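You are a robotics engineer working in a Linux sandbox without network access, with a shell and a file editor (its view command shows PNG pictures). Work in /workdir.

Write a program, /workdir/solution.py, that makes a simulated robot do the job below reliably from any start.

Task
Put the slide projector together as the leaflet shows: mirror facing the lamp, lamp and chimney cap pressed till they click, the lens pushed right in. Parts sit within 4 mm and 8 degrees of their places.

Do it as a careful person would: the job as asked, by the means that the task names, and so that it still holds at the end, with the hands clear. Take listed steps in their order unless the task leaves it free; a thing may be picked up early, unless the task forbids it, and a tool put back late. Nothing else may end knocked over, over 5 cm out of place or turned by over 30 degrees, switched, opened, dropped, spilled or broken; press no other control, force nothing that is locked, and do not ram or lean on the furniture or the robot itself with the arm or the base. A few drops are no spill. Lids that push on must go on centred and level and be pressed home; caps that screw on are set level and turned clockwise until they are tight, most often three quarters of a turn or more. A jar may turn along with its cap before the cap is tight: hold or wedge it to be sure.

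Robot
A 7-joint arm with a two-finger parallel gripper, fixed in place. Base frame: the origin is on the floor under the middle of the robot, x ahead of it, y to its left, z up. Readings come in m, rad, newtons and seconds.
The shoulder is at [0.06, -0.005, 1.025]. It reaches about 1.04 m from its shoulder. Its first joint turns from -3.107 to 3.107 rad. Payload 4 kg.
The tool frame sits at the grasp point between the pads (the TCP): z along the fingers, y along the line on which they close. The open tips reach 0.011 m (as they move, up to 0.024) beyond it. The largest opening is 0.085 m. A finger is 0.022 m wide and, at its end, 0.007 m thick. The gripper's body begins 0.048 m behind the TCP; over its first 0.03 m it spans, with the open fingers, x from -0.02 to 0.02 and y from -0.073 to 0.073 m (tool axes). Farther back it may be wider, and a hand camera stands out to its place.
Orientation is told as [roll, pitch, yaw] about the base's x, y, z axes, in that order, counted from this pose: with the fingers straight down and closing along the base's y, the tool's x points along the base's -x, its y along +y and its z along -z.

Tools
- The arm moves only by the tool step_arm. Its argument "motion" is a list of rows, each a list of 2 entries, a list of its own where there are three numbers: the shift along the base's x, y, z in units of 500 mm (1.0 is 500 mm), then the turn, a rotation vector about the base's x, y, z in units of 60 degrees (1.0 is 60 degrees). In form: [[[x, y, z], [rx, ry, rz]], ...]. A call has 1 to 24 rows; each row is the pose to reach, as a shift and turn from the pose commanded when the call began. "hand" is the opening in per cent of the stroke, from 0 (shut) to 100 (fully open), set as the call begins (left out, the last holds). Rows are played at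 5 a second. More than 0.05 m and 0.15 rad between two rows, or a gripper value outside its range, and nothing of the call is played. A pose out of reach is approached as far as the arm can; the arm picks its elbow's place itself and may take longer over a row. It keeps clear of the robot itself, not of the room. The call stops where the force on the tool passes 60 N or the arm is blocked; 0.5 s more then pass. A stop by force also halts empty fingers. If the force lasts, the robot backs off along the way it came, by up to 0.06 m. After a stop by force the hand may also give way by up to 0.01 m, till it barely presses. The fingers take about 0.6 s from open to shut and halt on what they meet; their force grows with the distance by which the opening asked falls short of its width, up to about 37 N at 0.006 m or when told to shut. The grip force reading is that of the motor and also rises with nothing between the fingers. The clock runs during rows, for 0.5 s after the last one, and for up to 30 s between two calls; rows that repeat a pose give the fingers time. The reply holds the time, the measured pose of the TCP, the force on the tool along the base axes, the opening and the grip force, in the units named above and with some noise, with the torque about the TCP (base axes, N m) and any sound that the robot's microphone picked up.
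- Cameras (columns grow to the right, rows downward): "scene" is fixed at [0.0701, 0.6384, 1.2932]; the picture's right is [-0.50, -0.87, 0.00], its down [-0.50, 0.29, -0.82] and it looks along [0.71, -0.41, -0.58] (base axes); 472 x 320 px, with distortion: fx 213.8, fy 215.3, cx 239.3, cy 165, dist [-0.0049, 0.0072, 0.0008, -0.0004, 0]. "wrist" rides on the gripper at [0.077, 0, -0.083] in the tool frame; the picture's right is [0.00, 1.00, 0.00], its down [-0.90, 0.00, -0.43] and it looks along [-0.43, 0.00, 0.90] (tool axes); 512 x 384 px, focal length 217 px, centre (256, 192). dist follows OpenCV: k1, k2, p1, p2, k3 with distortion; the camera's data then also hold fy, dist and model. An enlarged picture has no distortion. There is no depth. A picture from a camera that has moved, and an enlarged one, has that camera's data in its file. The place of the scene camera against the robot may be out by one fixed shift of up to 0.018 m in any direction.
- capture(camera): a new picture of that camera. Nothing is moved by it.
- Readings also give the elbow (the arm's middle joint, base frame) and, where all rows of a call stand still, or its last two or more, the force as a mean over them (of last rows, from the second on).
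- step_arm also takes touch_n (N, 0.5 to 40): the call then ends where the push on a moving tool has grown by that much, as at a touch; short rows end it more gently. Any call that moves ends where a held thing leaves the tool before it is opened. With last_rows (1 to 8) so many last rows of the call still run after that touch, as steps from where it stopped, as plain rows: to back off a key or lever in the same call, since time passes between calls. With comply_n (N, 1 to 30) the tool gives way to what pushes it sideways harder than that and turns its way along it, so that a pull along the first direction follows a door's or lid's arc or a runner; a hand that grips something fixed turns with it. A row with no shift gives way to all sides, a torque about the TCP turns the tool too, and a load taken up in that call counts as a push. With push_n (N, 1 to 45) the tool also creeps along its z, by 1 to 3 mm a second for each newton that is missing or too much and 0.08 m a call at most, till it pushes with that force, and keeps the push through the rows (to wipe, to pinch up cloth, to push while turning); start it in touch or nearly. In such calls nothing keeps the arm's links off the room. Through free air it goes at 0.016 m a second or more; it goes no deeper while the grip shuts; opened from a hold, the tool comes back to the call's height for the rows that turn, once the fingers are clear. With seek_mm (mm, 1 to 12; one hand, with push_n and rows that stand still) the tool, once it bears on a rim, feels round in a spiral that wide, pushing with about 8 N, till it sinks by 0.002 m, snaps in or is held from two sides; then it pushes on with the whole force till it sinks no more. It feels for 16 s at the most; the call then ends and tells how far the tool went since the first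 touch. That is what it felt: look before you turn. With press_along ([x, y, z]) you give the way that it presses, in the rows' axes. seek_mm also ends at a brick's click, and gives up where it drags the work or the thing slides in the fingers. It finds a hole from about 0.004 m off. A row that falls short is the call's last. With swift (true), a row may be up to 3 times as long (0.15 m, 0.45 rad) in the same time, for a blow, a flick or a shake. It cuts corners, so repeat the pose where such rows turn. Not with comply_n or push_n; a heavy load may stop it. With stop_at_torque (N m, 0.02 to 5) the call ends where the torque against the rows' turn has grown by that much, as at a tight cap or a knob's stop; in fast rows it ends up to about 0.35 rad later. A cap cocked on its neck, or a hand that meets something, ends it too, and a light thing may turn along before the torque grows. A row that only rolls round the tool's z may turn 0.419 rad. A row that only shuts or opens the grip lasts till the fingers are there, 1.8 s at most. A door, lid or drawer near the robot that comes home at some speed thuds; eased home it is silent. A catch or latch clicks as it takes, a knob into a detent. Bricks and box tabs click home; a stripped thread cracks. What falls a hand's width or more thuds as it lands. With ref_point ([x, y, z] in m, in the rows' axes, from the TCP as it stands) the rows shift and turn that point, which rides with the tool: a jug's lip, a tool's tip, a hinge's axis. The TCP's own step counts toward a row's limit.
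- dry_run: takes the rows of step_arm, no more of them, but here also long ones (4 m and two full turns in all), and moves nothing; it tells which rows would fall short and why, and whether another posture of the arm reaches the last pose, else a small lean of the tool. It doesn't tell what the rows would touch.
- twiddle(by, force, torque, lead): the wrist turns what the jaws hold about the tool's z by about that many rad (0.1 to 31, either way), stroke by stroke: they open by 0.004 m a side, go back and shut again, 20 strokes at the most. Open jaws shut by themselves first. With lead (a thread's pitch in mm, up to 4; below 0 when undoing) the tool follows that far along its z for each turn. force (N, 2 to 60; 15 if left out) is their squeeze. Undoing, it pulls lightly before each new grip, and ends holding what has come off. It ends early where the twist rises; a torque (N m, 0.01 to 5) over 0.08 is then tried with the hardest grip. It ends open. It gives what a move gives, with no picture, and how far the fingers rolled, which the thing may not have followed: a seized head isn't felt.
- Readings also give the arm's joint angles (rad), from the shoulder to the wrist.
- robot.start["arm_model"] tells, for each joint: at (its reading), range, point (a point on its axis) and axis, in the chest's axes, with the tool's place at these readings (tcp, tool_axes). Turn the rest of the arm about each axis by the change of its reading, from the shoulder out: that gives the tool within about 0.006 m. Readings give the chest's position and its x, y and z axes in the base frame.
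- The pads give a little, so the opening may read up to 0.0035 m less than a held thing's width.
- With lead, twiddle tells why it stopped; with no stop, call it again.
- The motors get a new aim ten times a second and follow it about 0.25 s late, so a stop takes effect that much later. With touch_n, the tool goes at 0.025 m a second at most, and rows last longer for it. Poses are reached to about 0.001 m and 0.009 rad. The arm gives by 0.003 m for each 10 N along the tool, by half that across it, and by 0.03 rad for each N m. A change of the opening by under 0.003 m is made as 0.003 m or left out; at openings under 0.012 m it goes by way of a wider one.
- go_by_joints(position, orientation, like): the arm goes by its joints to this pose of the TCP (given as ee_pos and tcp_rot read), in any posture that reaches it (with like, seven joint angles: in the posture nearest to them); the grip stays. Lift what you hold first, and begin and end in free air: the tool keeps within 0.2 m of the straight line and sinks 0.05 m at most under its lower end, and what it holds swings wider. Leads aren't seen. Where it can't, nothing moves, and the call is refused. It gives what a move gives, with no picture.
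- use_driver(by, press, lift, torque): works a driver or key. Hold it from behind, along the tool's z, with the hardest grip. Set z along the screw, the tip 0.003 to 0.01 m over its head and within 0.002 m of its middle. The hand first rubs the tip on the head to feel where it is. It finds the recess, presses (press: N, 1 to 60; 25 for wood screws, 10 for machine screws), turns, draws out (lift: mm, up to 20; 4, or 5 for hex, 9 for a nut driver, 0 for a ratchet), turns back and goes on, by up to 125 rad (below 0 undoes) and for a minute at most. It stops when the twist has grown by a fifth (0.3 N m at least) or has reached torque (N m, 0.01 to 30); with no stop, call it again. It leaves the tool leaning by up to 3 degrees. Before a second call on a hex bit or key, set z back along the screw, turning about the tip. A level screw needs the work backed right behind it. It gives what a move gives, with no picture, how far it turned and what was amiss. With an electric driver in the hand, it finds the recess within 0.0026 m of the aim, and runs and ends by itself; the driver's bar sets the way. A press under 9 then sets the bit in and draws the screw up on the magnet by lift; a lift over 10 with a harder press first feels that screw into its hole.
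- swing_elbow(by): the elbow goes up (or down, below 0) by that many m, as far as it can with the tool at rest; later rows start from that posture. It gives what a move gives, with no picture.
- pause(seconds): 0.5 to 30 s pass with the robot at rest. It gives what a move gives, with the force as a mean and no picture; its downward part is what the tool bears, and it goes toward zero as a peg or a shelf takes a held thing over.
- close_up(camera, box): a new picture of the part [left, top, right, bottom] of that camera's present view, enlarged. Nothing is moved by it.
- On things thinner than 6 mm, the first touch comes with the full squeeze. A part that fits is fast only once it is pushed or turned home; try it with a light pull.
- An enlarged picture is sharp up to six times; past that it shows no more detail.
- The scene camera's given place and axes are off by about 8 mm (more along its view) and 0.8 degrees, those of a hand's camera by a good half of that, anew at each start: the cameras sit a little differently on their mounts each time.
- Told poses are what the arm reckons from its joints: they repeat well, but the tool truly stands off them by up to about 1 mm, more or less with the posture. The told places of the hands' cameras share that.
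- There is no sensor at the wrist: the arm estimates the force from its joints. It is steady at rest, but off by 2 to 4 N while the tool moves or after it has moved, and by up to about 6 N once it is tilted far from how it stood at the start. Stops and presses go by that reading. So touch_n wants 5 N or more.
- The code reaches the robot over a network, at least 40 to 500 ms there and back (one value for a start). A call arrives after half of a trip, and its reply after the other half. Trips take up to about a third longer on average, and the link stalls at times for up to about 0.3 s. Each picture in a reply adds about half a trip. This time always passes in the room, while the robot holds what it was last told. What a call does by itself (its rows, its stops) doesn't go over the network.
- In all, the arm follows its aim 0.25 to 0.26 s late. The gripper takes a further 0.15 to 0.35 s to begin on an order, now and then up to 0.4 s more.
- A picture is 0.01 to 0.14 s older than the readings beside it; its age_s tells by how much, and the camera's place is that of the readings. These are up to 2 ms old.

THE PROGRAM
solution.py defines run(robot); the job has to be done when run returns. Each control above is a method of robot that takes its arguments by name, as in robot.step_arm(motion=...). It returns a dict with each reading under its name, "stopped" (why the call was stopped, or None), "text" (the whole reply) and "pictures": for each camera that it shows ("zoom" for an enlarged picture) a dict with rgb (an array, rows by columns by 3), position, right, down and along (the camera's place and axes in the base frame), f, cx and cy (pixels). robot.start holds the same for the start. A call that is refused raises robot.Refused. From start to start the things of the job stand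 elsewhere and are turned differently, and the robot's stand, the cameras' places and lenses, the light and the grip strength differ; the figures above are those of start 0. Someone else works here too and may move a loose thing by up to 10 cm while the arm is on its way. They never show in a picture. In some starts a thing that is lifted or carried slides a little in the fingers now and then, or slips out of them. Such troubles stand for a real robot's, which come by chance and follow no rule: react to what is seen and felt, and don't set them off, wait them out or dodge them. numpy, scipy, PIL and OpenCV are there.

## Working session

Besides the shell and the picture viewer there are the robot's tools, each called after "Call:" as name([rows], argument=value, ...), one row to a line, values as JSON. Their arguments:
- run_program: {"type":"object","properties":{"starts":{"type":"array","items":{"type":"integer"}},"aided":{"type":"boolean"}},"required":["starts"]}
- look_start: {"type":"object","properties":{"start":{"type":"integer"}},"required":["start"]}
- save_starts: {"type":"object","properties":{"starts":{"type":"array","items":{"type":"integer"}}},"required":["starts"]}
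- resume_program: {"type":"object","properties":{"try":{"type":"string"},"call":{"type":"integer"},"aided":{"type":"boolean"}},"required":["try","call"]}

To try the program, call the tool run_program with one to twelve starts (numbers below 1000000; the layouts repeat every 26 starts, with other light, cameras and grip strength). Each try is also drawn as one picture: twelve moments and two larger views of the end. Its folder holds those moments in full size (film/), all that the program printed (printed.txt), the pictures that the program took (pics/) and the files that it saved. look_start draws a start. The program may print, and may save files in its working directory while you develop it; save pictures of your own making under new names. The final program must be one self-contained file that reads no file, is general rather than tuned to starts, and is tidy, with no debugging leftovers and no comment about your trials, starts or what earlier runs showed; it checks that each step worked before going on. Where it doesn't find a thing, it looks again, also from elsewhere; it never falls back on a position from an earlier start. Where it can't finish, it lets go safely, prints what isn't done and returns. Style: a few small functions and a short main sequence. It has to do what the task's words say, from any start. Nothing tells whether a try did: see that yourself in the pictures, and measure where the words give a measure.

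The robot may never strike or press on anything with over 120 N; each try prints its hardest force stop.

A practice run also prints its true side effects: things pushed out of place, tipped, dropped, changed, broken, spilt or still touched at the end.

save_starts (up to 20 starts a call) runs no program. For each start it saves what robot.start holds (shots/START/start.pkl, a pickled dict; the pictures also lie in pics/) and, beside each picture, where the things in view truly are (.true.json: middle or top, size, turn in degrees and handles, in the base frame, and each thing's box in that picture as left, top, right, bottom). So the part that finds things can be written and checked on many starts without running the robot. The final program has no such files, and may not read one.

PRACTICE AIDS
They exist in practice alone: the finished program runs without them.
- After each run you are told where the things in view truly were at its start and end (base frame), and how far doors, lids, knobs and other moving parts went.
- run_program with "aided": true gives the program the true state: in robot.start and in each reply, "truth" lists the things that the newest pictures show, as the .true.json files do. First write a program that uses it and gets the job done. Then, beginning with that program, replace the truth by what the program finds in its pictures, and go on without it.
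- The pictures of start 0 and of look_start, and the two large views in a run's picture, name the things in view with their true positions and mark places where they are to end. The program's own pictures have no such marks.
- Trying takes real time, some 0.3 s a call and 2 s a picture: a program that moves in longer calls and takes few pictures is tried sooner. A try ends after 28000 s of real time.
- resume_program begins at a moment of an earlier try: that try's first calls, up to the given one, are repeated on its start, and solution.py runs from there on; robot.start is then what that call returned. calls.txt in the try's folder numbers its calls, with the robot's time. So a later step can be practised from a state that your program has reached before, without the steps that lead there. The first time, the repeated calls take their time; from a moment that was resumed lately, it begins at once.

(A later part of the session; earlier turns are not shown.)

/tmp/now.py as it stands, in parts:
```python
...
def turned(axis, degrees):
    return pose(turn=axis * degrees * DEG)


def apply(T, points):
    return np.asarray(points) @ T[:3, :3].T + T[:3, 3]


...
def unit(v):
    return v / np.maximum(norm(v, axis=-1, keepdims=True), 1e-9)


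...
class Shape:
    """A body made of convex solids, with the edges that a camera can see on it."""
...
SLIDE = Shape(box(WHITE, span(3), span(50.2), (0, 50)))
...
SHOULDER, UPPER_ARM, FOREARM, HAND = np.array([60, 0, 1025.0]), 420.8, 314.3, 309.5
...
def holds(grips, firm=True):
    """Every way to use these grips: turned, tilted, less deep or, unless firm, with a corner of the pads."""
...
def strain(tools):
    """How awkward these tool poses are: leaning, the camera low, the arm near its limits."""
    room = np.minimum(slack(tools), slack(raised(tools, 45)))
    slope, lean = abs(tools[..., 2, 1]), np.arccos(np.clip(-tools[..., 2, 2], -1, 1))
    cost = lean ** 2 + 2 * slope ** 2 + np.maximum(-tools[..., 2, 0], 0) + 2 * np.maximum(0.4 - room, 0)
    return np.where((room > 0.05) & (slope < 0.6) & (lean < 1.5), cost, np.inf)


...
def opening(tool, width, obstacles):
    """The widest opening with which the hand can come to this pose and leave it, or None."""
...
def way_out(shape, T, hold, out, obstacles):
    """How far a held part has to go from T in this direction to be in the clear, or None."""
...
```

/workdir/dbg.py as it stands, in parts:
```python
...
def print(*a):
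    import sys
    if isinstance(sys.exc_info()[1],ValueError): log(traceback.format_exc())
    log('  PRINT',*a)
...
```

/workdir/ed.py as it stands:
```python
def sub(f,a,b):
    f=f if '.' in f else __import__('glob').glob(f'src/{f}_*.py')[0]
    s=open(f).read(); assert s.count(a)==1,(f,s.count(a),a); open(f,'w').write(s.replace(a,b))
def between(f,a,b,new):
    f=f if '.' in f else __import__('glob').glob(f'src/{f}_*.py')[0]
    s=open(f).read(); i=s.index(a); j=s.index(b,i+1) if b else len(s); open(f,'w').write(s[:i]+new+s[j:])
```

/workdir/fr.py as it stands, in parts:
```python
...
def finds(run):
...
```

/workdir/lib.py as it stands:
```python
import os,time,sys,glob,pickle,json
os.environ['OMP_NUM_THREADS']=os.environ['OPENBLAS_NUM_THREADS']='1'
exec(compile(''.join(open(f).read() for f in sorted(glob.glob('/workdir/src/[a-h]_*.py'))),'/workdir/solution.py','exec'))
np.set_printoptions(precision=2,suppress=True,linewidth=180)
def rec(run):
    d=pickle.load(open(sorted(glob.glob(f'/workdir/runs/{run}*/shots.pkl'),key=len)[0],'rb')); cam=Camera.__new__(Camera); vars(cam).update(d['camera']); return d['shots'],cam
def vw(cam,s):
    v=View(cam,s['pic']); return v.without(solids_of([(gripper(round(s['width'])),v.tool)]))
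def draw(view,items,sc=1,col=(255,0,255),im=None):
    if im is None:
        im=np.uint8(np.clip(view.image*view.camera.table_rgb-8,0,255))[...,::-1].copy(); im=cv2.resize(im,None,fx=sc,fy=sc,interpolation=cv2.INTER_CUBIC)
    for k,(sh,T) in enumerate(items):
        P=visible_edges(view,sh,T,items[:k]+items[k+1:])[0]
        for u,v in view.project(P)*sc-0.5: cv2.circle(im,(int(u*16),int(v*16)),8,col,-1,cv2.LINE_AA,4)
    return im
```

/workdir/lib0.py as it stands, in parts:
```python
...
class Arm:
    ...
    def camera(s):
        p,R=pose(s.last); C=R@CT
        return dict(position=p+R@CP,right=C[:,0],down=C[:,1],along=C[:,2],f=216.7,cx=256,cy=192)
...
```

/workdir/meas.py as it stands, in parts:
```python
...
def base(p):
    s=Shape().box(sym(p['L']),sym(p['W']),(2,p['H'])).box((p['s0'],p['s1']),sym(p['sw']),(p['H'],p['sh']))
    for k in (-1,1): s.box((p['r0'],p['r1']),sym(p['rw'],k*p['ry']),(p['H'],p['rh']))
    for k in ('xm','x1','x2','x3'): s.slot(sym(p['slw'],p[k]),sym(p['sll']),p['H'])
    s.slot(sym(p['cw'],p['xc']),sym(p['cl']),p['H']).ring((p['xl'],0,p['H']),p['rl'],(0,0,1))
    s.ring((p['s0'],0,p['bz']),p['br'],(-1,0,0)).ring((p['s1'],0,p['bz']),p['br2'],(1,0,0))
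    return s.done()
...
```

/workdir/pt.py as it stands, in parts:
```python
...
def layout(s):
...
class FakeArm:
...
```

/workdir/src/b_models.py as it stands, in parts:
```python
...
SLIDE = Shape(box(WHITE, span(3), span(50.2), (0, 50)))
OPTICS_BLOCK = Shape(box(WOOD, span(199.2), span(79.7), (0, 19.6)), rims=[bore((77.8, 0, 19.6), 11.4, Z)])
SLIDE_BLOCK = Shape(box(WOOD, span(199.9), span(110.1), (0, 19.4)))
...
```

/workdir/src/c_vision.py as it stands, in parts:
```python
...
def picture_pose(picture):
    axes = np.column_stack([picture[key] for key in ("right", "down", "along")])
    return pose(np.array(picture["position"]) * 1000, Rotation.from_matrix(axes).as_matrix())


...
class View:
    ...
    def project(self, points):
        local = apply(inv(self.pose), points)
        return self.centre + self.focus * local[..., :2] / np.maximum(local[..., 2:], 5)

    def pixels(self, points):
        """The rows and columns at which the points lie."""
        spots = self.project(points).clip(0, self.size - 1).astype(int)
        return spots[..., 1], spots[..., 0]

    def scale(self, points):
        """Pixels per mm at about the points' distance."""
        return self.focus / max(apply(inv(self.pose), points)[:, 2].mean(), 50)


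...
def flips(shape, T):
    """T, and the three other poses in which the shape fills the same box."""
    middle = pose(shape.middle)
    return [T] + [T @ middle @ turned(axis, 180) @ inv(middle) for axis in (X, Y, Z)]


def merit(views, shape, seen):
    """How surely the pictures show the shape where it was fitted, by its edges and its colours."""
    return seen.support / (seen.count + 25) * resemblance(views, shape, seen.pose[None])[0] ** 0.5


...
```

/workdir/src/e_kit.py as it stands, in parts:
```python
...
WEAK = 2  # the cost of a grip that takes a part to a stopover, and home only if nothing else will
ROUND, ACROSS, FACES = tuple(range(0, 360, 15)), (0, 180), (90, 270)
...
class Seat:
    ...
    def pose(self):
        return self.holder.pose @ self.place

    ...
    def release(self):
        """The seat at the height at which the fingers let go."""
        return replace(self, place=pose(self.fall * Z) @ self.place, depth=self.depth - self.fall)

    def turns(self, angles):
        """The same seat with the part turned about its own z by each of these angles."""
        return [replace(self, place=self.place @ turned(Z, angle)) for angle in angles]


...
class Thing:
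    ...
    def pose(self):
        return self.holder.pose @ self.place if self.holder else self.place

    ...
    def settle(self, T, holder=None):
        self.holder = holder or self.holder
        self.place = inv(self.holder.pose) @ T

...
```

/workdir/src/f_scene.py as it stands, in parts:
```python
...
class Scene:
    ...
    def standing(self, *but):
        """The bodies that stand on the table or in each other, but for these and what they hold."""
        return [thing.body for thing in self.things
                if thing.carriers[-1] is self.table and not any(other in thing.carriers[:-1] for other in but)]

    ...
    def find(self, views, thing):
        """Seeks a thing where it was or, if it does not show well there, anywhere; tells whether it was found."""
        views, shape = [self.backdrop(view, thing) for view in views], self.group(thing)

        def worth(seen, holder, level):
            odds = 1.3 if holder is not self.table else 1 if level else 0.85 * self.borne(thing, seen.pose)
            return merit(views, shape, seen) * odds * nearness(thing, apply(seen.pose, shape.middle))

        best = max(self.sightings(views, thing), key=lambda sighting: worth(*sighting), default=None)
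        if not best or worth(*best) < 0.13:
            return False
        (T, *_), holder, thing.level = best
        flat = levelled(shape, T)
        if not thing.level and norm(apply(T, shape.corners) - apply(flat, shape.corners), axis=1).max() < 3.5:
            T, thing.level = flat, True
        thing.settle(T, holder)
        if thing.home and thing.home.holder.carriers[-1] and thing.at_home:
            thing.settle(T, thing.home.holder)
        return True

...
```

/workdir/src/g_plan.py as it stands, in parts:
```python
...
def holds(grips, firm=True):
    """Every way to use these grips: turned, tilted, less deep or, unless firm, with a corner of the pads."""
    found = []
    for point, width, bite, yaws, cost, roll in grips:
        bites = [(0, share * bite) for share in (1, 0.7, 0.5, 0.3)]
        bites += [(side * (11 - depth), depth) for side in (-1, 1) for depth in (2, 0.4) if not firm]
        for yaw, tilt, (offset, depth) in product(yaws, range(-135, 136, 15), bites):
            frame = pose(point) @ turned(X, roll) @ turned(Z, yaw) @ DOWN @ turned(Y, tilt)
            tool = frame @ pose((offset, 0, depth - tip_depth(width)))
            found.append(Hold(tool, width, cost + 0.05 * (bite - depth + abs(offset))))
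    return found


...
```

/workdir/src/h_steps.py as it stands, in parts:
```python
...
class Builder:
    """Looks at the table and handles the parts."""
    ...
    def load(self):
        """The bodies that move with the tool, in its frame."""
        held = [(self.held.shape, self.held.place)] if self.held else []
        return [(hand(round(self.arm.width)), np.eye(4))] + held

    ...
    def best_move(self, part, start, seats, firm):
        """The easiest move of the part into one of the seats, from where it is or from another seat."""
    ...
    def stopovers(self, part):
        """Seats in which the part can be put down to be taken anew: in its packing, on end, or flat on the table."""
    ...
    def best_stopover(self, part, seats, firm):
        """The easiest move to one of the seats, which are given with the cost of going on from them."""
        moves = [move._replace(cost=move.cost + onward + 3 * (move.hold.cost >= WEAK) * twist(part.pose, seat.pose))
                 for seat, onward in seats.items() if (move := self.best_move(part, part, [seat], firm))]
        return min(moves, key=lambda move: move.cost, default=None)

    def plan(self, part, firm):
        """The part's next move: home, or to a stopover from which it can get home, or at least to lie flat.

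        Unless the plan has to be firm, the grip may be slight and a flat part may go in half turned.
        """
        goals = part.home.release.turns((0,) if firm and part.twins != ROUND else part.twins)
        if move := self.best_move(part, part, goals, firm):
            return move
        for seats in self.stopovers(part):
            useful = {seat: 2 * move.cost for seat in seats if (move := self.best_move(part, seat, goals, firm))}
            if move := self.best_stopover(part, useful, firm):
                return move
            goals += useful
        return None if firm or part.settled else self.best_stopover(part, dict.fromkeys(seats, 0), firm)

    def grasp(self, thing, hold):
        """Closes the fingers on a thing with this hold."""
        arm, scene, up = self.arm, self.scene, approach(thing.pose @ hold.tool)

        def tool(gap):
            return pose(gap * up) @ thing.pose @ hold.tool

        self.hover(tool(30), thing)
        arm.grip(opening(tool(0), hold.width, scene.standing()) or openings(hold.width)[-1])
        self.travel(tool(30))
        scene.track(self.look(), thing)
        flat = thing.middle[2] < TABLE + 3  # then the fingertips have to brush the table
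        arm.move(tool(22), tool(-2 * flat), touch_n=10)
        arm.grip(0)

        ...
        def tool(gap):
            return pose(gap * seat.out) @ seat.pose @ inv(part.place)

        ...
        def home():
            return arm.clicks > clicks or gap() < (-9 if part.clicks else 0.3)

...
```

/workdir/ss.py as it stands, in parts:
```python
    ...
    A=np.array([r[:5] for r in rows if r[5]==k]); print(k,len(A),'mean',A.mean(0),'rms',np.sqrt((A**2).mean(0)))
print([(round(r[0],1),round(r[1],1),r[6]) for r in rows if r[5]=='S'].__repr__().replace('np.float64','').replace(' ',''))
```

```bash
cd /workdir && cat pt.py | head -40; cat > pt4.py <<'EOF'
import pt; from pt import *
s=int(sys.argv[1]); pull=float(sys.argv[2])
b=Builder.__new__(Builder); b.scene=sc=layout(s); b.arm=arm=FakeArm(); b.whim=0
sc.base.place=pose((-pull,0,0))@sc.base.place
for part in sc.parts[:8]: part.holder,part.place=part.home.holder,part.home.place
for part in sc.parts[8:10]:
    print(part.name,part.pose[:3,3],part.home.pose[:3,3],norm((part.pose[:3,3]-SHOULDER)[:2]),norm((part.home.pose[:3,3]-SHOULDER)[:2]))
    obstacles=sc.standing(part); shape=part.shape
    def fits(hold,at):
        return (opening(at.pose @ hold.tool, hold.width, obstacles + [(shape, at.pose)]), way_out(shape, at.pose, hold, at.out, obstacles))
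    for h in holds(part.grips,True):
        if h.cost>=WEAK or h.cost>0.01: continue
        a=strain(part.pose@h.tool); seats=part.home.release.turns((0,180))+part.packing.turns((180,))
        st=[float(strain(x.pose@h.tool)) for x in seats]
        if np.isfinite(a) or np.isfinite(st).any():
            print(h.tool[:3,2].round(2),h.tool[:3,1].round(),'pick %.2f'%a,fits(h,part) if np.isfinite(a) else '','| ',*[f'{c:.2f} {fits(h,x) if np.isfinite(c) else ""} |' for c,x in zip(st,seats)])
    part.holder,part.place=part.home.holder,part.home.place
EOF
python3 pt4.py 23 21 | sed 's/np.float64//g'
```

```text
# offline planning test over the 26 layouts
from lib import *
def layout(s):
    T={}
    for k in (s,s+26):
        for c in ['scene','wrist']:
            f=f'shots/{k}/pics/000_{c}.true.json'
            if os.path.exists(f):
                for t in json.load(open(f))['things']: T[t['name']]=t
    sc=Scene(); P={t.name:t for t in sc.things}
    def on(n): t=T[n]; return pose((t['centre'][0]*1e3,t['centre'][1]*1e3,TABLE))@turned(Z,t['yaw'])
    P['base'].settle(on('projector base'),sc.table); P['hood'].settle(on('lamp hood'),sc.table); P['chimney cap'].settle(on('chimney cap'),sc.table)
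    P['lamp'].settle(on('projector lamp')@turned(Z,LF)@resting(LAMP,LYING[0]),sc.table)
    P['optics block'].settle(on('lamp mirror')@pose(34*X),sc.table); P['slide block'].settle(on('projection lens')@pose(-66*X),sc.table)
    far=max(T['projector base']['centre'][0]*1e3+220,T['chimney cap']['centre'][0]*1e3+80)
    P['leaflet'].settle(on('projector leaflet')@turned(Z,90)@pose(-97*X) if 'projector leaflet' in T else pose((far,T['projector base']['centre'][1]*1e3,TABLE)),sc.table)
    sc.top=np.uint8((GRID[...,0]>430)&(GRID[...,0]<1100)&(abs(GRID[...,1])<600))
    return sc
class FakeArm:
    def __init__(s): s.pose=s.aim=pose((500,0,1000))@turned(Z,180)@DOWN; s.width=85
LF=90
if __name__=='__main__':
  for s in [int(a) for a in sys.argv[1:]] or range(26):
    b=Builder.__new__(Builder); b.scene=sc=layout(s); b.arm=arm=FakeArm(); b.whim=0; o=f'{s:2d}'; t0=time.time()
    def go(T): route(arm.aim,T,b.load,sc.standing()); arm.pose=arm.aim=T
    for part in sc.parts:
      tag=''
      for rep in range(3):
        if part.holder is part.home.holder: break
        p=b.plan(part,True)
        if not p and part.shape is LENS:
            try: b.hold_on(sc.base,Grip((108,0,76),51.2,8,ACROSS)); tag+='D'
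            except Trouble: tag+='D!'
            sc.base.settle(pose(-35*X)@sc.base.pose); p=b.plan(part,True)
        p=p or b.plan(part,False)
        if p:
            h,seat,_=p; A=part.pose@h.tool; G=seat.pose; out=seat.out
            tag+='%d/%d'%(np.degrees(np.arccos(min(1,-A[2,2])))+.5,np.degrees(np.arccos(min(1,-(G@h.tool)[2,2])))+.5)+('' if h.cost==0 else f'c{h.cost*100:.0f}')+('>' if seat.holder is not part.home.holder else 't' if part.twins!=ROUND and not np.allclose(seat.place[:3,:3],part.home.place[:3,:3]) else '')
            try:
                arm.width=opening(A,h.width,sc.standing()); A30=pose(30*approach(A))@A; go(above(A30,b.load,sc.standing())); go(A30)
first slide [ 709.89 -309.61  744.  ] [709.6   61.49 769.6 ] 719.8716852366982 652.4993349011227
[ 0.    0.97 -0.26] [-1.  0.  0.] pick inf  |  inf  | 2.68 (None, 24) | inf  |
[ 0.    0.87 -0.5 ] [-1.  0.  0.] pick inf  |  inf  | 1.96 (None, 24) | inf  |
[ 0.    0.71 -0.71] [-1.  0.  0.] pick inf  |  inf  | 1.32 (None, 24) | inf  |
[ 0.    0.5  -0.87] [-1.  0.  0.] pick inf  |  inf  | 0.77 (None, 24) | inf  |
[ 0.    0.26 -0.97] [-1.  0.  0.] pick 0.97 ((17.0), 24) |  0.64 (None, 24) | 0.33 (None, 24) | inf  |
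[ 0.  0. -1.] [-1.  0.  0.] pick inf  |  0.00 (None, 24) | 0.00 (None, 24) | inf  |
[-0.   -0.26 -0.97] [-1.  0.  0.] pick inf  |  0.07 (None, 24) | 0.38 (None, 24) | 0.07 ((17.0), 24) |
[-0.   -0.5  -0.87] [-1.  0.  0.] pick inf  |  0.27 (None, 24) | inf  | inf  |
[-0.   -0.71 -0.71] [-1.  0.  0.] pick inf  |  0.62 (None, 24) | inf  | inf  |
[-0.   -0.87 -0.5 ] [-1.  0.  0.] pick inf  |  1.10 (None, 24) | inf  | inf  |
[-0.   -0.97 -0.26] [-1.  0.  0.] pick inf  |  1.71 (None, 24) | inf  | inf  |
[-0.   -0.97 -0.26] [ 1. -0.  0.] pick inf  |  2.68 (None, 24) | inf  | inf  |
[-0.   -0.87 -0.5 ] [ 1. -0.  0.] pick inf  |  1.96 (None, 24) | inf  | inf  |
[-0.   -0.71 -0.71] [ 1. -0.  0.] pick inf  |  1.32 (None, 24) | inf  | inf  |
[-0.   -0.5  -0.87] [ 1. -0.  0.] pick inf  |  0.77 (None, 24) | inf  | inf  |
[-0.   -0.26 -0.97] [ 1. -0.  0.] pick inf  |  0.33 (None, 24) | 0.64 (None, 24) | 0.97 ((17.0), 24) |
[ 0.  0. -1.] [ 1. -0.  0.] pick inf  |  0.00 (None, 24) | 0.00 (None, 24) | inf  |
[ 0.    0.26 -0.97] [ 1. -0.  0.] pick 0.07 ((17.0), 24) |  0.38 (None, 24) | 0.07 (None, 24) | inf  |
[ 0.    0.5  -0.87] [ 1. -0.  0.] pick inf  |  inf  | 0.27 (None, 24) | inf  |
[ 0.    0.71 -0.71] [ 1. -0.  0.] pick inf  |  inf  | 0.62 (None, 24) | inf  |
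[ 0.    0.87 -0.5 ] [ 1. -0.  0.] pick inf  |  inf  | 1.10 (None, 24) | inf  |
[ 0.    0.97 -0.26] [ 1. -0.  0.] pick inf  |  inf  | 1.71 (None, 24) | inf  |
second slide [ 688.1  -340.73  744.  ] [729.78 120.11 769.6 ] 714.5656528519429 680.4652198327947
[ 0.    0.97 -0.26] [-1.  0.  0.] pick inf  |  inf  | 2.68 (None, None) | inf  |
[ 0.    0.87 -0.5 ] [-1.  0.  0.] pick inf  |  inf  | 1.96 (None, 36) | inf  |
[ 0.    0.71 -0.71] [-1.  0.  0.] pick inf  |  inf  | 1.32 (None, 36) | inf  |
[ 0.    0.5  -0.87] [-1.  0.  0.] pick inf  |  inf  | 0.77 (None, 36) | inf  |
[ 0.    0.26 -0.97] [-1.  0.  0.] pick inf  |  inf  | 0.33 ((17.0), 36) | inf  |
[ 0.  0. -1.] [-1.  0.  0.] pick inf  |  0.13 ((17.0), 36) | 0.13 ((17.0), 36) | inf  |
[-0.   -0.26 -0.97] [-1.  0.  0.] pick inf  |  0.07 ((17.0), 36) | inf  | 0.07 ((17.0), 24) |
[-0.   -0.5  -0.87] [-1.  0.  0.] pick inf  |  0.27 (None, 36) | inf  | inf  |
[-0.   -0.71 -0.71] [-1.  0.  0.] pick inf  |  0.62 (None, 36) | inf  | inf  |
[-0.   -0.87 -0.5 ] [-1.  0.  0.] pick inf  |  1.10 (None, None) | inf  | inf  |
[-0.   -0.97 -0.26] [-1.  0.  0.] pick inf  |  1.71 (None, None) | inf  | inf  |
[-0.   -0.97 -0.26] [ 1. -0.  0.] pick inf  |  2.68 (None, None) | inf  | inf  |
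[-0.   -0.87 -0.5 ] [ 1. -0.  0.] pick inf  |  1.96 (None, 36) | inf  | inf  |
[-0.   -0.71 -0.71] [ 1. -0.  0.] pick inf  |  1.32 (None, 36) | inf  | inf  |
[-0.   -0.5  -0.87] [ 1. -0.  0.] pick inf  |  0.77 (None, 36) | inf  | inf  |
[-0.   -0.26 -0.97] [ 1. -0.  0.] pick inf  |  0.33 ((17.0), 36) | inf  | inf  |
[ 0.  0. -1.] [ 1. -0.  0.] pick inf  |  0.13 ((17.0), 36) | 0.13 ((17.0), 36) | inf  |
[ 0.    0.26 -0.97] [ 1. -0.  0.] pick 0.07 ((17.0), 24) |  inf  | 0.07 ((17.0), 36) | inf  |
[ 0.    0.5  -0.87] [ 1. -0.  0.] pick inf  |  inf  | 0.27 (None, 36) | inf  |
[ 0.    0.71 -0.71] [ 1. -0.  0.] pick inf  |  inf  | 0.62 (None, 36) | inf  |
[ 0.    0.87 -0.5 ] [ 1. -0.  0.] pick inf  |  inf  | 1.10 (None, None) | inf  |
[ 0.    0.97 -0.26] [ 1. -0.  0.] pick inf  |  inf  | 1.71 (None, None) | inf  |
```

```bash
cd /workdir && for f in runs/03[69]*/log.txt runs/04[01246]*/log.txt runs/050*/log.txt; do r=$(grep -E 'find (first slide|second slide|mirror|rear condenser|front condenser|heat filter|slide carrier|lens) 1' $f | sed 's/ *find //; s/ err.*yaw/ yaw/; s/ [0-9.]*s$//' | head -3 | tr '\n' ';'); [ -n "$r" ] && echo "${f:5:12} $r"; done | cut -c1-220; ls -d runs/03[69]* runs/04[01246]* runs/050* | wc -l; python3 - <<'EOF'
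import json,glob
print(open('/workdir/runs/006_start0/pics/049_zoom.json').read()[:600])
for t in json.load(open('/workdir/shots/0/pics/000_scene.true.json'))['things']:
    if 'slide' in t['name']: print(t)
EOF
```

```text
036_start56/ lens 1 False 0.11  ;lens 1 False 0.08  ;lens 1 True 0.20 LOOSE yaw -143.4 tilt 111.2/6;
036_start65/ front condenser 1 True 0.50 optics block yaw 0.3 tilt 0.3/0;
036_start67/ mirror 1 True 0.27 base yaw -0.1 tilt 1.5/6;
036_start75/ first slide 1 True 0.25 slide carrier yaw -179.8 tilt 0.2/0;
039_start85/ lens 1 True 0.33 level yaw 88.9 tilt 90.1/6;
040_start127 heat filter 1 True 0.50 LOOSE yaw -0.9 tilt 7.6/7;first slide 1 True 0.65 level yaw 27.0 tilt 90.1/90;first slide 1 True 0.66 level yaw -60.1 tilt 90.0/90;
040_start88/ lens 1 True 0.37 slide block yaw 178.4 tilt 90.1/2;
040_start97/ slide carrier 1 True 0.38 LOOSE yaw -0.4 tilt 11.8/12;
041_start148 front condenser 1 True 0.40 level yaw 36.1 tilt 89.9/90;front condenser 1 True 0.28 level yaw -59.2 tilt 89.9/90;front condenser 1 True 0.32 level yaw 54.0 tilt 89.9/90;
044_start164 lens 1 True 0.33 LOOSE yaw 86.2 tilt 84.0/165;
044_start169 slide carrier 1 True 0.36 LOOSE yaw 0.1 tilt 11.7/12;slide carrier 1 True 0.36 LOOSE yaw -0.2 tilt 11.6/12;slide carrier 1 True 0.38 LOOSE yaw 0.6 tilt 11.5/12;
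044_start170 slide carrier 1 True 0.37 LOOSE yaw 0.4 tilt 12.5/12;
044_start171 second slide 1 True 0.59 LOOSE yaw -6.1 tilt 91.3/90;
044_start172 rear condenser 1 True 0.52 optics block yaw 0.4 tilt 0.3/0;slide carrier 1 False 0.13  ;slide carrier 1 False 0.11  ;
044_start177 second slide 1 True 0.32 LOOSE yaw 0.1 tilt 159.3/22;second slide 1 True 0.29 LOOSE yaw 0.1 tilt 159.3/22;second slide 1 True 0.31 LOOSE yaw 0.2 tilt 159.1/22;
046_start172 first slide 1 True 0.38 level yaw 0.2 tilt 89.9/90;
046_start179 lens 1 True 0.25 level yaw 0.0 tilt 89.9/170;
046_start181 slide carrier 1 True 0.33 LOOSE yaw 0.6 tilt 11.5/12;
046_start182 first slide 1 True 0.47 slide block yaw 0.0 tilt 0.1/1;
050_start186 front condenser 1 True 0.46 optics block yaw -0.0 tilt 0.3/0;
86
{"position": [0.4672, -0.2566, 0.9779], "right": [-0.381, 0.9245, 0.0108], "down": [0.4463, 0.1737, 0.8779], "along": [0.8097, 0.3393, -0.4787], "f": 593.3, "cx": 213.6, "cy": 438.4, "age_s": 0.101}
{'name': 'slide carrier', 'centre': [0.633, -0.1, 0.773], 'size': [0.012, 0.126, 0.058], 'yaw': -112.0, 'tilt': 0, 'foot_top_z': [0.744, 0.802], 'box': [307, 138, 322, 159]}
{'name': 'mountain slide', 'centre': [0.625, -0.147, 0.769], 'size': [0.003, 0.05, 0.05], 'yaw': -112.0, 'tilt': 1, 'foot_top_z': [0.744, 0.794], 'box': [318, 141, 326, 153]}
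{'name': 'mountain slide', 'centre': [0.611, -0.182, 0.769], 'size': [0.003, 0.05, 0.05], 'yaw': -112.0, 'tilt': 1, 'foot_top_z': [0.744, 0.794], 'box': [326, 140, 333, 152]}
{'name': 'slide block', 'centre': [0.614, -0.174, 0.754], 'size': [0.2, 0.11, 0.028], 'yaw': -112.0, 'tilt': 0, 'foot_top_z': [0.74, 0.768], 'box': [303, 143, 353, 161]}
```

```bash
cd /workdir && cat > rs.py <<'EOF'
from lib import *
def rect(v,T,side,k=5):
    ys,zs=np.meshgrid(np.arange(-27,27,1/k),np.arange(52,-2,-1/k))
    P=apply(T,np.dstack([0*ys+1.5*side,ys,zs])); uv=np.float32(v.project(P)-0.5)
    im=np.uint8(np.clip(v.image*v.camera.table_rgb-8,0,255))[...,::-1].copy()
    return cv2.remap(im,uv[...,0],uv[...,1],cv2.INTER_CUBIC)
if __name__=='__main__':
  ims=[]
  for run,name in (('046_start172','first slide'),('040_start127','first slide'),('044_start171','second slide'),('050_start185','second slide'),('050_start188','second slide')):
    shots,cam=rec(run); c=[]
    for s in shots:
        if name in s.get('things',{}) and s['things'][name][1]!='arm':
            T=s['things'][name][0]; cam.mount=s.get('mount',cam.mount); P=picture_pose(s['pic'])@inv(cam.told)@cam.mount
            e=apply(inv(T),P[:3,3])-(0,0,25); l=apply(inv(P),apply(T,(0,0,25))); uv=l[:2]/l[2]*s['pic']['f']+(s['pic']['cx'],s['pic']['cy'])
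            if l[2]>0 and 30<uv[0]<480 and 30<uv[1]<350: c.append((abs(e[0])/norm(e)**2*s['pic']['f'],s,T,np.sign(e[0])))
    c.sort(key=lambda x:-x[0])
    for q,s,T,side in c[:3]:
        cam.mount=s.get('mount',cam.mount); im=rect(vw(cam,s),T,side); cv2.putText(im,f"{run[9:]}#{s['call']} {side:+.0f} {q:.1f} {s['things'][name][1][:7]}",(2,12),0,0.45,(0,0,255),1); ims.append(im)
  while len(ims)%5: ims.append(0*ims[0])
  cv2.imwrite('m1.png',np.vstack([np.hstack(ims[i:i+5]) for i in range(0,len(ims),5)]))
EOF
python3 rs.py
```

```text
(no output)
```

View /workdir/m1.png

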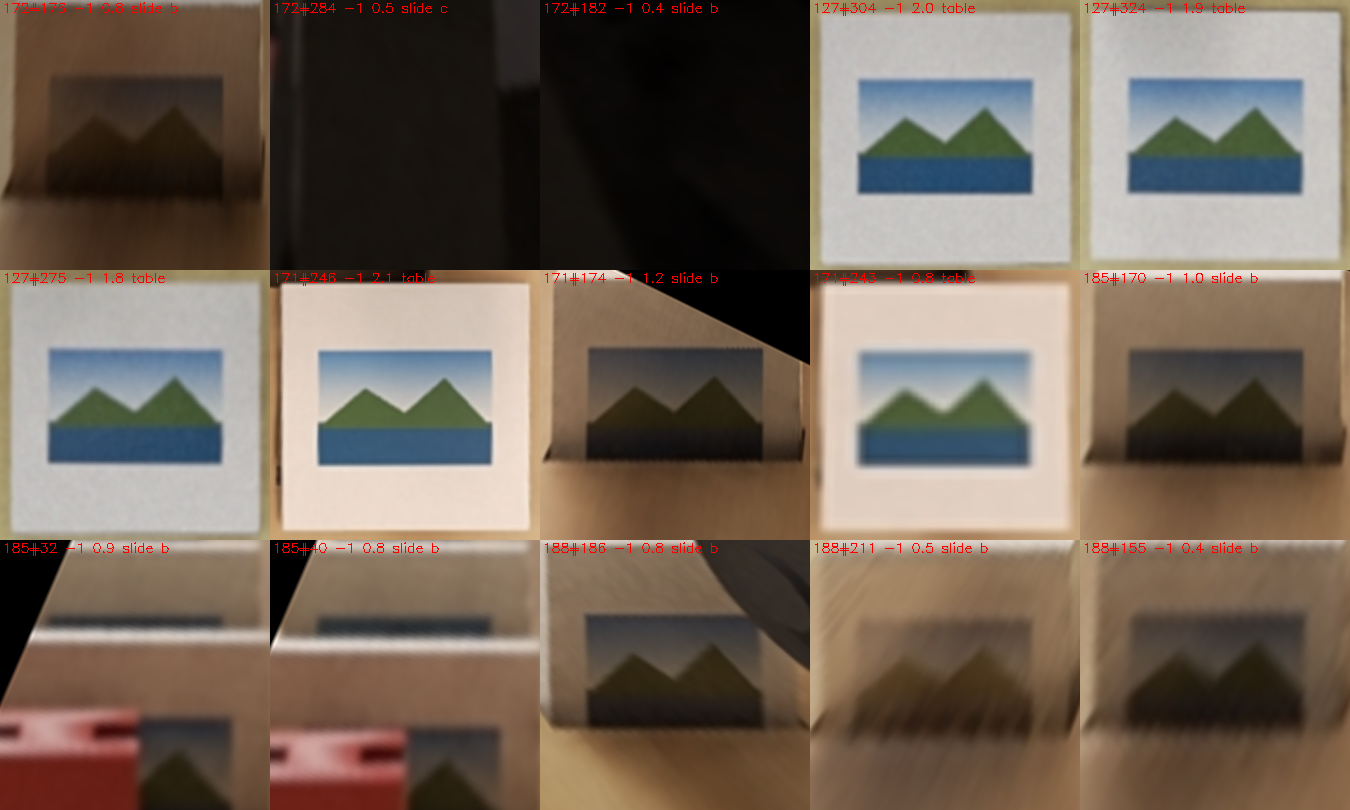

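```bash
cd /workdir && sed -n 40,60p pt.py; cat t7.py; cat t6.py | head -30; (timeout 550 python3 pt.py $(seq 0 12) > pa.txt &  timeout 550 python3 pt.py $(seq 13 25) > pb.txt; wait); cat pa.txt pb.txt > p_before.txt; cat p_before.txt
```

```text
                arm.width=opening(A,h.width,sc.standing()); A30=pose(30*approach(A))@A; go(above(A30,b.load,sc.standing())); go(A30)
                arm.width=h.width; arm.pose=A; part.holder,part.place=arm,inv(h.tool)
                arm.pose=arm.aim=raised(A,way_out(part.shape,part.pose,h,Z,sc.standing()))
                H=pose(out*way_out(part.shape,G,h,out,sc.standing()))@G@h.tool
                go(above(H,b.load,sc.standing())); go(H); arm.pose=arm.aim=raised(G@h.tool,35)
            except Trouble as e: tag+='!'+str(e)[9:16]
        else: tag='NONE'; seat=part.home
        part.holder,part.place=seat.holder,seat.place
      o+=f' {tag:8s}'
    print(o,round(time.time()-t0),flush=True)
from fr import *
# lists all the sightings of one recorded search: t7.py RUN name call
run,name,call=sys.argv[1],sys.argv[2],int(sys.argv[3])
for n,c,h,mk in finds(run):
    if n==name and c==call:
        sc,views,th,tr=mk(); print([(t['centre'],t['yaw'],t['tilt']) for t in tr])
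        vs,shape=[sc.backdrop(v,th) for v in views],sc.group(th); out=[]
        for seen,holder,level in sc.sightings(vs,th):
            m=apply(seen.pose,shape.middle)
            out.append((merit(vs,shape,seen),seen.agreement,m.round(),np.degrees(np.arccos(seen.pose[2,2].clip(-1,1))).round(),round(apply(seen.pose,shape.corners)[:,2].min()-TABLE,1),getattr(holder,'name',level),'yaw',round(np.degrees(np.arctan2(seen.pose[1,0],seen.pose[0,0])))))
        for o in sorted(out,key=lambda o:-o[0])[:12]: print('%.2f %.2f'%o[:2],*o[2:])
from fr import *
# replays the recorded searches for lost parts
for run in sys.argv[1:]:
    seen=set(); o=''
    for n,c,h,mk in finds(run):
        if h is not None or c<30 or n=='leaflet' or n in seen: continue
        sc,views,th,tr=mk(); seen.add(n)
        if not th.home: continue
        t0=time.time(); _m=lib.merit; log=[]
        def mm(v,sh,s): r=_m(v,sh,s); log.append(r); return r
        lib.merit=mm; r=sc.find(views,th); lib.merit=_m
        o+=f' {n[:3]}{n.split()[-1][:3]}#{c}:{log[-1]:.2f}'
        if r and tr:
            m=apply(th.pose,th.shape.middle); t=min(tr,key=lambda t:norm(np.array(t['centre'])*1e3-m)); e=norm(np.array(t['centre'])*1e3-m); tl=np.degrees(np.arccos(min(1,th.pose[2,2])))
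            if e>2.5 or (abs(tl-t['tilt'])>4 and n!='lens'): o+=f"(e{e:.0f} t{tl:.0f}/{t['tilt']} {getattr(th.holder,'name',th.level)})"
        elif not r: o+='(NONE)'
    print(run,o,flush=True)
 0 45/45c25 0/0      15/15    0/0      0/0      30/30c62 15/15    0/0      0/0c22   0/0      15/15c55 6
 1 45/45c25 0/0      0/0      0/0      0/0      45/45c220>0/0 15/15    0/0      0/0c22   15/15    21/21c55 7
 2 21/75c35 0/0      0/0      0/0      0/0      30/30c62 30/30c12 0/0      15/15c22 15/15    21/21c55 5
 3 15/75c15 0/0      0/0      0/0      0/0      15/15c50 0/0      0/0      0/0c22   0/0      0/0c24   4
 4 21/75c35 0/0      0/0      0/0      0/0      0/0      0/0      0/0      0/0c22   0/0      0/0c24   4
 5 15/75c25 0/0      0/0      0/0      0/0      15/15c50 0/0      0/0      0/0c22   0/0      15/15c24 5
 6 30/60c15 0/0      0/0      0/0      0/0      45/45c220>15/15 0/0      0/0      0/0c22   0/0      0/0c24   10
 7 15/15c25>45/45c25 0/0      0/0      0/0      0/0      15/15    0/0      0/0      0/0c22   0/0      0/0c24   7
 8 45/45c25 15/15    0/0      0/0      0/0      30/30c21>0/0 15/15    0/0      0/0c22   0/0      15/15c55 7
 9 45/45c25 15/15    15/15    0/0      0/0      45/45c220>0/0 15/15    0/0      0/0c22   0/0      0/0c24   6
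10 15/15c25>60/30c35 15/15    15/15    0/0      0/0      45/45c220>0/0 0/0      0/0      0/0c22   0/0      0/0c24   15
11 15/75c25 15/15    0/0      0/0      0/0      45/45c70 15/15    0/0      0/0c22   0/0      0/0c24   6
12 30/60c15 0/0      0/0      0/0      0/0      15/15    0/0      0/0      0/0c22   0/0      0/0c24   4
13 21/75c35 0/0      0/0      0/0      0/0      30/30    15/15    0/0      0/0c22   0/0      0/0c24   5
14 21/75c35 0/0      0/0      0/0      0/0      45/45c70 15/15    0/0      0/0c22   0/0      0/0c24   5
15 30/60c15 0/0      0/0      0/0      0/0      0/0      15/15    0/0      0/0c22   0/0      0/0c24   4
16 45/45c25 0/0      0/0      0/0      0/0      30/30    15/15    0/0      15/15c22 15/15    21/21c55 5
17 15/75c15 0/0      0/0      0/0      0/0      45/45c220>0/0 0/0      0/0      0/0c22   0/0      15/15c55 7
18 0/0>30/60c15 15/15    15/15    15/15    15/15    60/60c228>!no room0/0 15/15    0/0      0/0c22   0/0      0/0c24   13
19 30/60c15 0/0      0/0      0/0      0/0      NONE     15/15    0/0      0/0c22   0/0      0/0c24   62
20 0/0>45/45c25 0/0      0/0      0/0      0/0      0/0      0/0      0/0      0/0c22   0/0      0/0c24   9
21 15/15c15>60/30c35 0/0      0/0      0/0      0/0      15/15c50 15/15    0/0      0/0c22   0/0      0/0c24   9
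22 0/0>30/60c15 0/0      0/0      0/0      0/0      30/30>0/0 15/15    15/15c111 0/0>15/15c22 0/0>30/30c22 D15/15c55 91
23 15/75c15 30/30    15/15    15/15    15/15    30/30c62>15/15 30/30c12 0/0      15/15c22t 0/0c200>15/15 15/15c24 8
24 21/75c35 0/0      0/0      0/0      0/0      15/15    30/30c12 0/0      0/0c22   0/0      0/0c24   5
25 45/45c25 0/0      0/0      0/0      0/0      15/15c50 15/15    0/0      0/0c22   0/0      0/0c24   4
```

```bash
cd /workdir && cat > e38.py <<'EOF'
from ed import *
sub('g',"product(yaws, range(-135, 136, 15), bites)","product(yaws, (*range(-135, 136, 15), -6, 6), bites)")
between('h','    def plan(self, part, firm):','    def grasp(','''    def way_home(self, part, turns, firm):
        """The part's next move: home, turned in one of these ways, or to a stopover from which it can get there."""
        goals = part.home.release.turns(turns)
        if move := self.best_move(part, part, goals, firm):
            return move
        for seats in self.stopovers(part):
            useful = {seat: 2 * move.cost for seat in seats if (move := self.best_move(part, seat, goals, firm))}
            if move := self.best_stopover(part, useful, firm):
                return move
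            goals += useful
        return None

    def plan(self, part, firm):
        """The part's next move on its way home.

        Unless the plan has to be firm, the grip may be slight and, failing that, a flat part
        may go in half turned, or is at least laid down.
        """
        move = self.way_home(part, ROUND if part.twins == ROUND else (0,), firm)
        if not (move or firm) and part.twins == ACROSS:
            move = self.way_home(part, part.twins, firm)
        if not (move or firm or part.settled):
            *_, flat = self.stopovers(part)
            move = self.best_stopover(part, dict.fromkeys(flat, 0), firm)
        return move

''')
EOF
python3 e38.py; (timeout 550 python3 pt.py $(seq 0 12) > pa.txt &  timeout 550 python3 pt.py $(seq 13 18) $(seq 20 25) > pb.txt; wait); cat pa.txt pb.txt > p_after.txt; cat p_after.txt
```

```text
 0 45/45c25 0/0      6/6      0/0      0/0      30/30c62 15/15    0/0      0/0c22   0/0      15/15c55 6
 1 45/45c25 0/0      0/0      0/0      0/0      45/45c220>0/0 15/15    0/0      6/6c22   15/15    21/21c55 8
 2 21/75c35 0/0      0/0      0/0      0/0      30/30c62 30/30c12 0/0      15/15c22 15/15    21/21c55 5
 3 15/75c15 0/0      0/0      0/0      0/0      15/15c50 6/6      0/0      0/0c22   0/0      0/0c24   4
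 4 21/75c35 0/0      0/0      0/0      0/0      0/0      0/0      0/0      0/0c22   0/0      0/0c24   4
 5 15/75c25 0/0      0/0      0/0      0/0      6/6      0/0      0/0      0/0c22   0/0      15/15c24 5
 6 30/60c15 0/0      0/0      0/0      0/0      45/45c220>6/6 0/0      0/0      0/0c22   0/0      0/0c24   10
 7 15/15c25>45/45c25 0/0      0/0      0/0      0/0      6/6      0/0      0/0      0/0c22   0/0      0/0c24   8
 8 45/45c25 6/6      0/0      0/0      0/0      30/30c21>0/0 6/6      0/0      0/0c22   0/0      15/15c55 7
 9 45/45c25 15/15    15/15    0/0      0/0      45/45c220>0/0 15/15    0/0      0/0c22   0/0      0/0c24   6
10 15/15c25>60/30c35 15/15    15/15    6/6      0/0      45/45c220>0/0 0/0      0/0      0/0c22   0/0      0/0c24   16
11 15/75c25 6/6      0/0      0/0      0/0      45/45c70 15/15    0/0      0/0c22   0/0      0/0c24   6
12 30/60c15 0/0      0/0      0/0      0/0      15/15    0/0      0/0      0/0c22   0/0      0/0c24   4
13 21/75c35 0/0      0/0      0/0      0/0      30/30    6/6      0/0      0/0c22   0/0      0/0c24   6
14 21/75c35 0/0      6/6      0/0      0/0      45/45c70 6/6      0/0      0/0c22   0/0      0/0c24   5
15 30/60c15 0/0      0/0      6/6      0/0      6/6      6/6      0/0      0/0c22   0/0      0/0c24   4
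16 45/45c25 0/0      0/0      0/0      0/0      30/30    15/15    0/0      6/6c22   6/6      21/21c55 5
17 15/75c15 0/0      0/0      0/0      0/0      45/45c220>0/0 0/0      0/0      0/0c22   0/0      15/15c55 7
18 0/0>30/60c15 15/15    15/15    15/15    6/6      60/60c228>!no room0/0 15/15    0/0      0/0c22   0/0      0/0c24   13
20 0/0>45/45c25 6/6      6/6      0/0      0/0      6/6      0/0      0/0      0/0c22   0/0      0/0c24   10
21 15/15c15>60/30c35 0/0      0/0      0/0      0/0      15/15c50 15/15    0/0      0/0c22   0/0      0/0c24   9
22 0/0>30/60c15 0/0      6/6c50   0/0      0/0      30/30>0/0 15/15    15/15c111 0/0>15/15c22 0/0>30/30c22 D15/15c55 91
23 15/75c15 30/30    15/15    6/6      15/15    30/30c62>15/15 30/30c12 0/0      6/6c22   0/0c200>15/15 15/15c24 8
24 21/75c35 0/0      0/0      0/0      0/0      15/15    30/30c12 0/0      0/0c22   0/0      0/0c24   6
25 45/45c25 0/0      0/0      0/0      0/0      15/15c50 15/15    0/0      0/0c22   0/0      0/0c24   5
```

```bash
cd /workdir && cat > e39.py <<'EOF'
from ed import *
sub('b','''OPTICS_BLOCK = Shape(''','''SKYLINE = (-17.4, -7.8, 0, 8, 17.4), (21, 28.6, 23.4, 30.6, 21)  # y and z of the hills in a slide's picture
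OPTICS_BLOCK = Shape(''')
sub('c','''def merit(views, shape, seen):''','''def right_way_round(views, T):
    """Of the eight poses in which a slide fills the same box, the one that has its dark lake and hills in place."""
    y, z = np.mgrid[-17:17.1:0.5, 13.5:31:0.5].reshape(2, -1)
    land = np.column_stack([0 * y, y, z])[z < np.interp(y, *SKYLINE)]

    def brightness(T):
        total = count = 1e-3
        for view in views:
            sight = unit(apply(inv(T), view.pose[:3, 3]) - SLIDE.middle)
            points = apply(T, land + 1.5 * np.sign(sight[0]) * X)
            weight = view.clear[view.pixels(points)] * (sight[0] * view.scale(points)) ** 2
            total, count = total + weight @ view.image[view.pixels(points)][:, 0], count + weight.sum()
        return total / count

    sideways = T @ pose(SLIDE.middle) @ turned(X, 90) @ pose(-SLIDE.middle)
    return min(flips(SLIDE, T) + flips(SLIDE, sideways), key=brightness)


def merit(views, shape, seen):''')
sub('f','''        thing.settle(T, holder)
        if thing.home and''','''        thing.settle(right_way_round(views, T) if shape is SLIDE and holder is self.table else T, holder)
        if thing.home and''')
EOF
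python3 e39.py; cat fr.py; cat > t40.py <<'EOF'
from fr import *
import rs
ims=[]
for run in sys.argv[1:]:
    k=0
    for n,c,h,mk in finds(run):
        if 'slide' not in n[4:] or n=='slide block' or h not in (None,'table'): continue
        k+=1
        if k>3: break
        sc,views,th,tr=mk()
        if not sc.find(views,th) or th.holder is not sc.table: continue
        T=th.pose; v=max(views,key=lambda v:abs(unit(apply(inv(T),v.pose[:3,3])-SLIDE.middle)[0])*v.scale(T[None,:3,3])*v.clear[v.pixels(th.middle)])
        sv=right_way_round(views[:4],T)
        im=cv2.resize(rs.rect(v,T,np.sign(apply(inv(T),v.pose[:3,3])[0])),(160,160)); cv2.putText(im,f"{run[:3]}{run[9:]}#{c} {len(views)} {int(np.allclose(sv,T))}",(2,12),0,0.42,(0,0,255),1); ims.append(im)
while len(ims)%8: ims.append(0*ims[0])
cv2.imwrite('m1.png',np.vstack([np.hstack(ims[i:i+8]) for i in range(0,len(ims),8)]))
EOF
grep -l -E 'find (first|second) slide 1' runs/0[345]*/log.txt | tr '\n' ' '; timeout 560 python3 t40.py 046_start172 040_start127 044_start171 044_start177 035_start16 035_start3 035_start1 035_start8
```

```text
# replays recorded finds: from fr import *
from lib import *
import lib
TN={'base':'projector base','leaflet':'projector leaflet','hood':'lamp hood','lamp':'projector lamp','mirror':'lamp mirror','lens':'projection lens','rear condenser':'condenser lens','front condenser':'condenser lens','first slide':'mountain slide','second slide':'mountain slide'}
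def finds(run):
    d=pickle.load(open(f'runs/{run}/shots.pkl','rb')); cam=Camera.__new__(Camera); vars(cam).update(d['camera']); S={s['call']:s for s in d['shots']}
    for f in d['finds']:
        def make(f=f):
            cam.mount,cam.table_rgb=f['mount'],f['rgb']; sc=Scene(); sc.top=f['top']; P={t.name:t for t in sc.things}; P['table']=sc.table; P['arm']=SimpleNamespace(pose=pose((0,0,3000))); P[None]=None
            for n,(h,place,level,last,clicked) in f['state'].items(): t=P[n]; t.holder,t.place,t.level,t.clicked=P[h],(pose(last-t.shape.middle) if h is None and last is not None else place),level,clicked
            views=[]
            for c,bits in f['views']:
                v=View(cam,S[c]['pic']); v.clear=np.unpackbits(bits).reshape(v.clear.shape); views.append(v)
            truth=[t for c,_ in f['views'] for t in S[c]['truth'] if t['name']==TN.get(f['name'],f['name'])]
            return sc,views,P[f['name']],list({tuple(t['centre']):t for t in truth}.values())
        yield f['name'],f['call'],f['state'][f['name']][0],make
runs/032_start26/log.txt runs/032_start44/log.txt runs/033_start53/log.txt runs/033_start55/log.txt runs/033_start59/log.txt runs/033_start69/log.txt runs/034_start16/log.txt runs/034_start3/log.txt runs/035_start1/log.txt runs/035_start16/log.txt runs/035_start3/log.txt runs/035_start8/log.txt runs/036_start75/log.txt runs/040_start127/log.txt runs/044_start171/log.txt runs/044_start177/log.txt runs/046_start172/log.txt runs/046_start182/log.txt runs/047_start13/log.txt runs/047_start16/log.txt runs/047_start24/log.txt runs/047_start5/log.txt 
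```

View /workdir/m1.png

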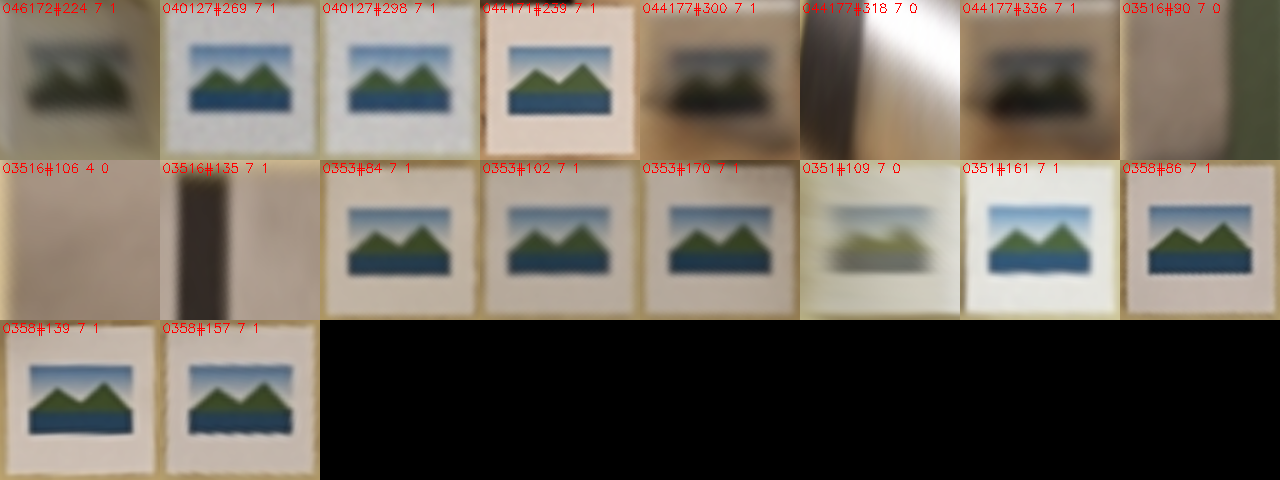

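```bash
cd /workdir && cat > t41.py <<'EOF'
from lib import *
import rs
ims=[]
for run in ('050_start185','050_start187','050_start189','050_start190','050_start191'):
    shots,cam=rec(run); c=[]; name='second slide'
    for s in shots:
        if name in s.get('things',{}) and s['things'][name][1]!='arm':
            T=s['things'][name][0]; cam.mount=s.get('mount',cam.mount); P=picture_pose(s['pic'])@inv(cam.told)@cam.mount
            e=apply(inv(T),P[:3,3])-(0,0,25); l=apply(inv(P),apply(T,(0,0,25))); uv=l[:2]/l[2]*s['pic']['f']+(s['pic']['cx'],s['pic']['cy'])
            if l[2]>0 and 30<uv[0]<480 and 30<uv[1]<350 and e[0]>0: c.append((abs(e[0])/norm(e)**2*s['pic']['f'],s,T,1))
    c.sort(key=lambda x:-x[0])
    for q,s,T,side in c[:1]:
        cam.mount=s.get('mount',cam.mount); im=cv2.resize(rs.rect(vw(cam,s),T,side),(200,200)); im=np.uint8(255*(im/255.)**.6); cv2.putText(im,f"{run[9:]}#{s['call']} +1 {s['things'][name][1][:7]}",(2,12),0,0.45,(0,0,255),1); ims.append(im)
cv2.imwrite('m1.png',np.hstack(ims))
EOF
python3 t41.py; cat drop4.py; echo; cat drop3.py; awk 'length>120' src/*.py
```

```text
# ======== practice: lay carrier and slides flat on purpose
_pick=Builder.pick; _dropped=set()
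def _dpick(self,part,hold):
    _pick(self,part,hold); arm=self.arm
    if part.name in _dropped or part.name not in WHICH: return
    _dropped.add(part.name)
    spot=self.scene.free_spots(part)[D.rng.integers(2)]
    T=facing(spot+(D.rng.uniform(90,150))*Z,D.rng.uniform(5,25),D.rng.uniform(110,250))
    if part.shape is CAP: T=facing(spot*(1,1,1)+130*Z+40*X,80,180)
    self.fly(above(T,self.load,self.scene.standing())); self.travel(T); arm.grip(arm.width+20)
    log(f'  DROP {part.name}'); arm.move(raised(arm.aim,40)); raise Trouble('test drop')
Builder.pick=_dpick
WHICH=('slide carrier',)
def _run(robot):
    b=Builder(robot); D.rng=np.random.default_rng(int(abs(b.arm.pose[:3,3].sum())*1000)); b.persist(b.get_bearings); bad=[]
    for part in [p for p in b.scene.parts if p.name in ('hood','slide carrier',*WHICH)]:
        if getattr(part.home.holder,'name','') in bad: continue
        try: b.persist(b.install,part)
        except Trouble:
            bad.append(part.name); log('  FAILED',part.name)
            if b.held: b.arm.grip(85)
            if part.holder is not b.scene.table: b.scene.parts.remove(part)
    builtins.print('failed',bad); b.rise()
ATTEMPTS=5


# ======== practice: lay carrier and slides flat on purpose
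_pick=Builder.pick; _dropped=set()
def _dpick(self,part,hold):
    _pick(self,part,hold); arm=self.arm
    if part.name in _dropped or part.name not in WHICH: return
    _dropped.add(part.name)
    spot=self.scene.free_spots(part)[D.rng.integers(2)]
    T=facing(spot+(D.rng.uniform(90,150))*Z,D.rng.uniform(5,25),D.rng.uniform(110,250))
    if part.shape is CAP: T=facing(spot*(1,1,1)+130*Z+40*X,80,180)
    self.fly(above(T,self.load,self.scene.standing())); self.travel(T); arm.grip(arm.width+20)
    log(f'  DROP {part.name}'); arm.move(raised(arm.aim,40)); raise Trouble('test drop')
Builder.pick=_dpick
WHICH=('slide carrier','chimney cap')
def _run(robot):
    b=Builder(robot); D.rng=np.random.default_rng(int(abs(b.arm.pose[:3,3].sum())*1000)); b.persist(b.get_bearings); bad=[]
    for part in [p for p in b.scene.parts if p.name in ('hood','slide carrier',*WHICH)]:
        if getattr(part.home.holder,'name','') in bad: continue
        try: b.persist(b.install,part)
        except Trouble:
            bad.append(part.name); log('  FAILED',part.name)
            if b.held: b.arm.grip(85)
            if part.holder is not b.scene.table: b.scene.parts.remove(part)
    builtins.print('failed',bad); b.rise()
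ATTEMPTS=4
```

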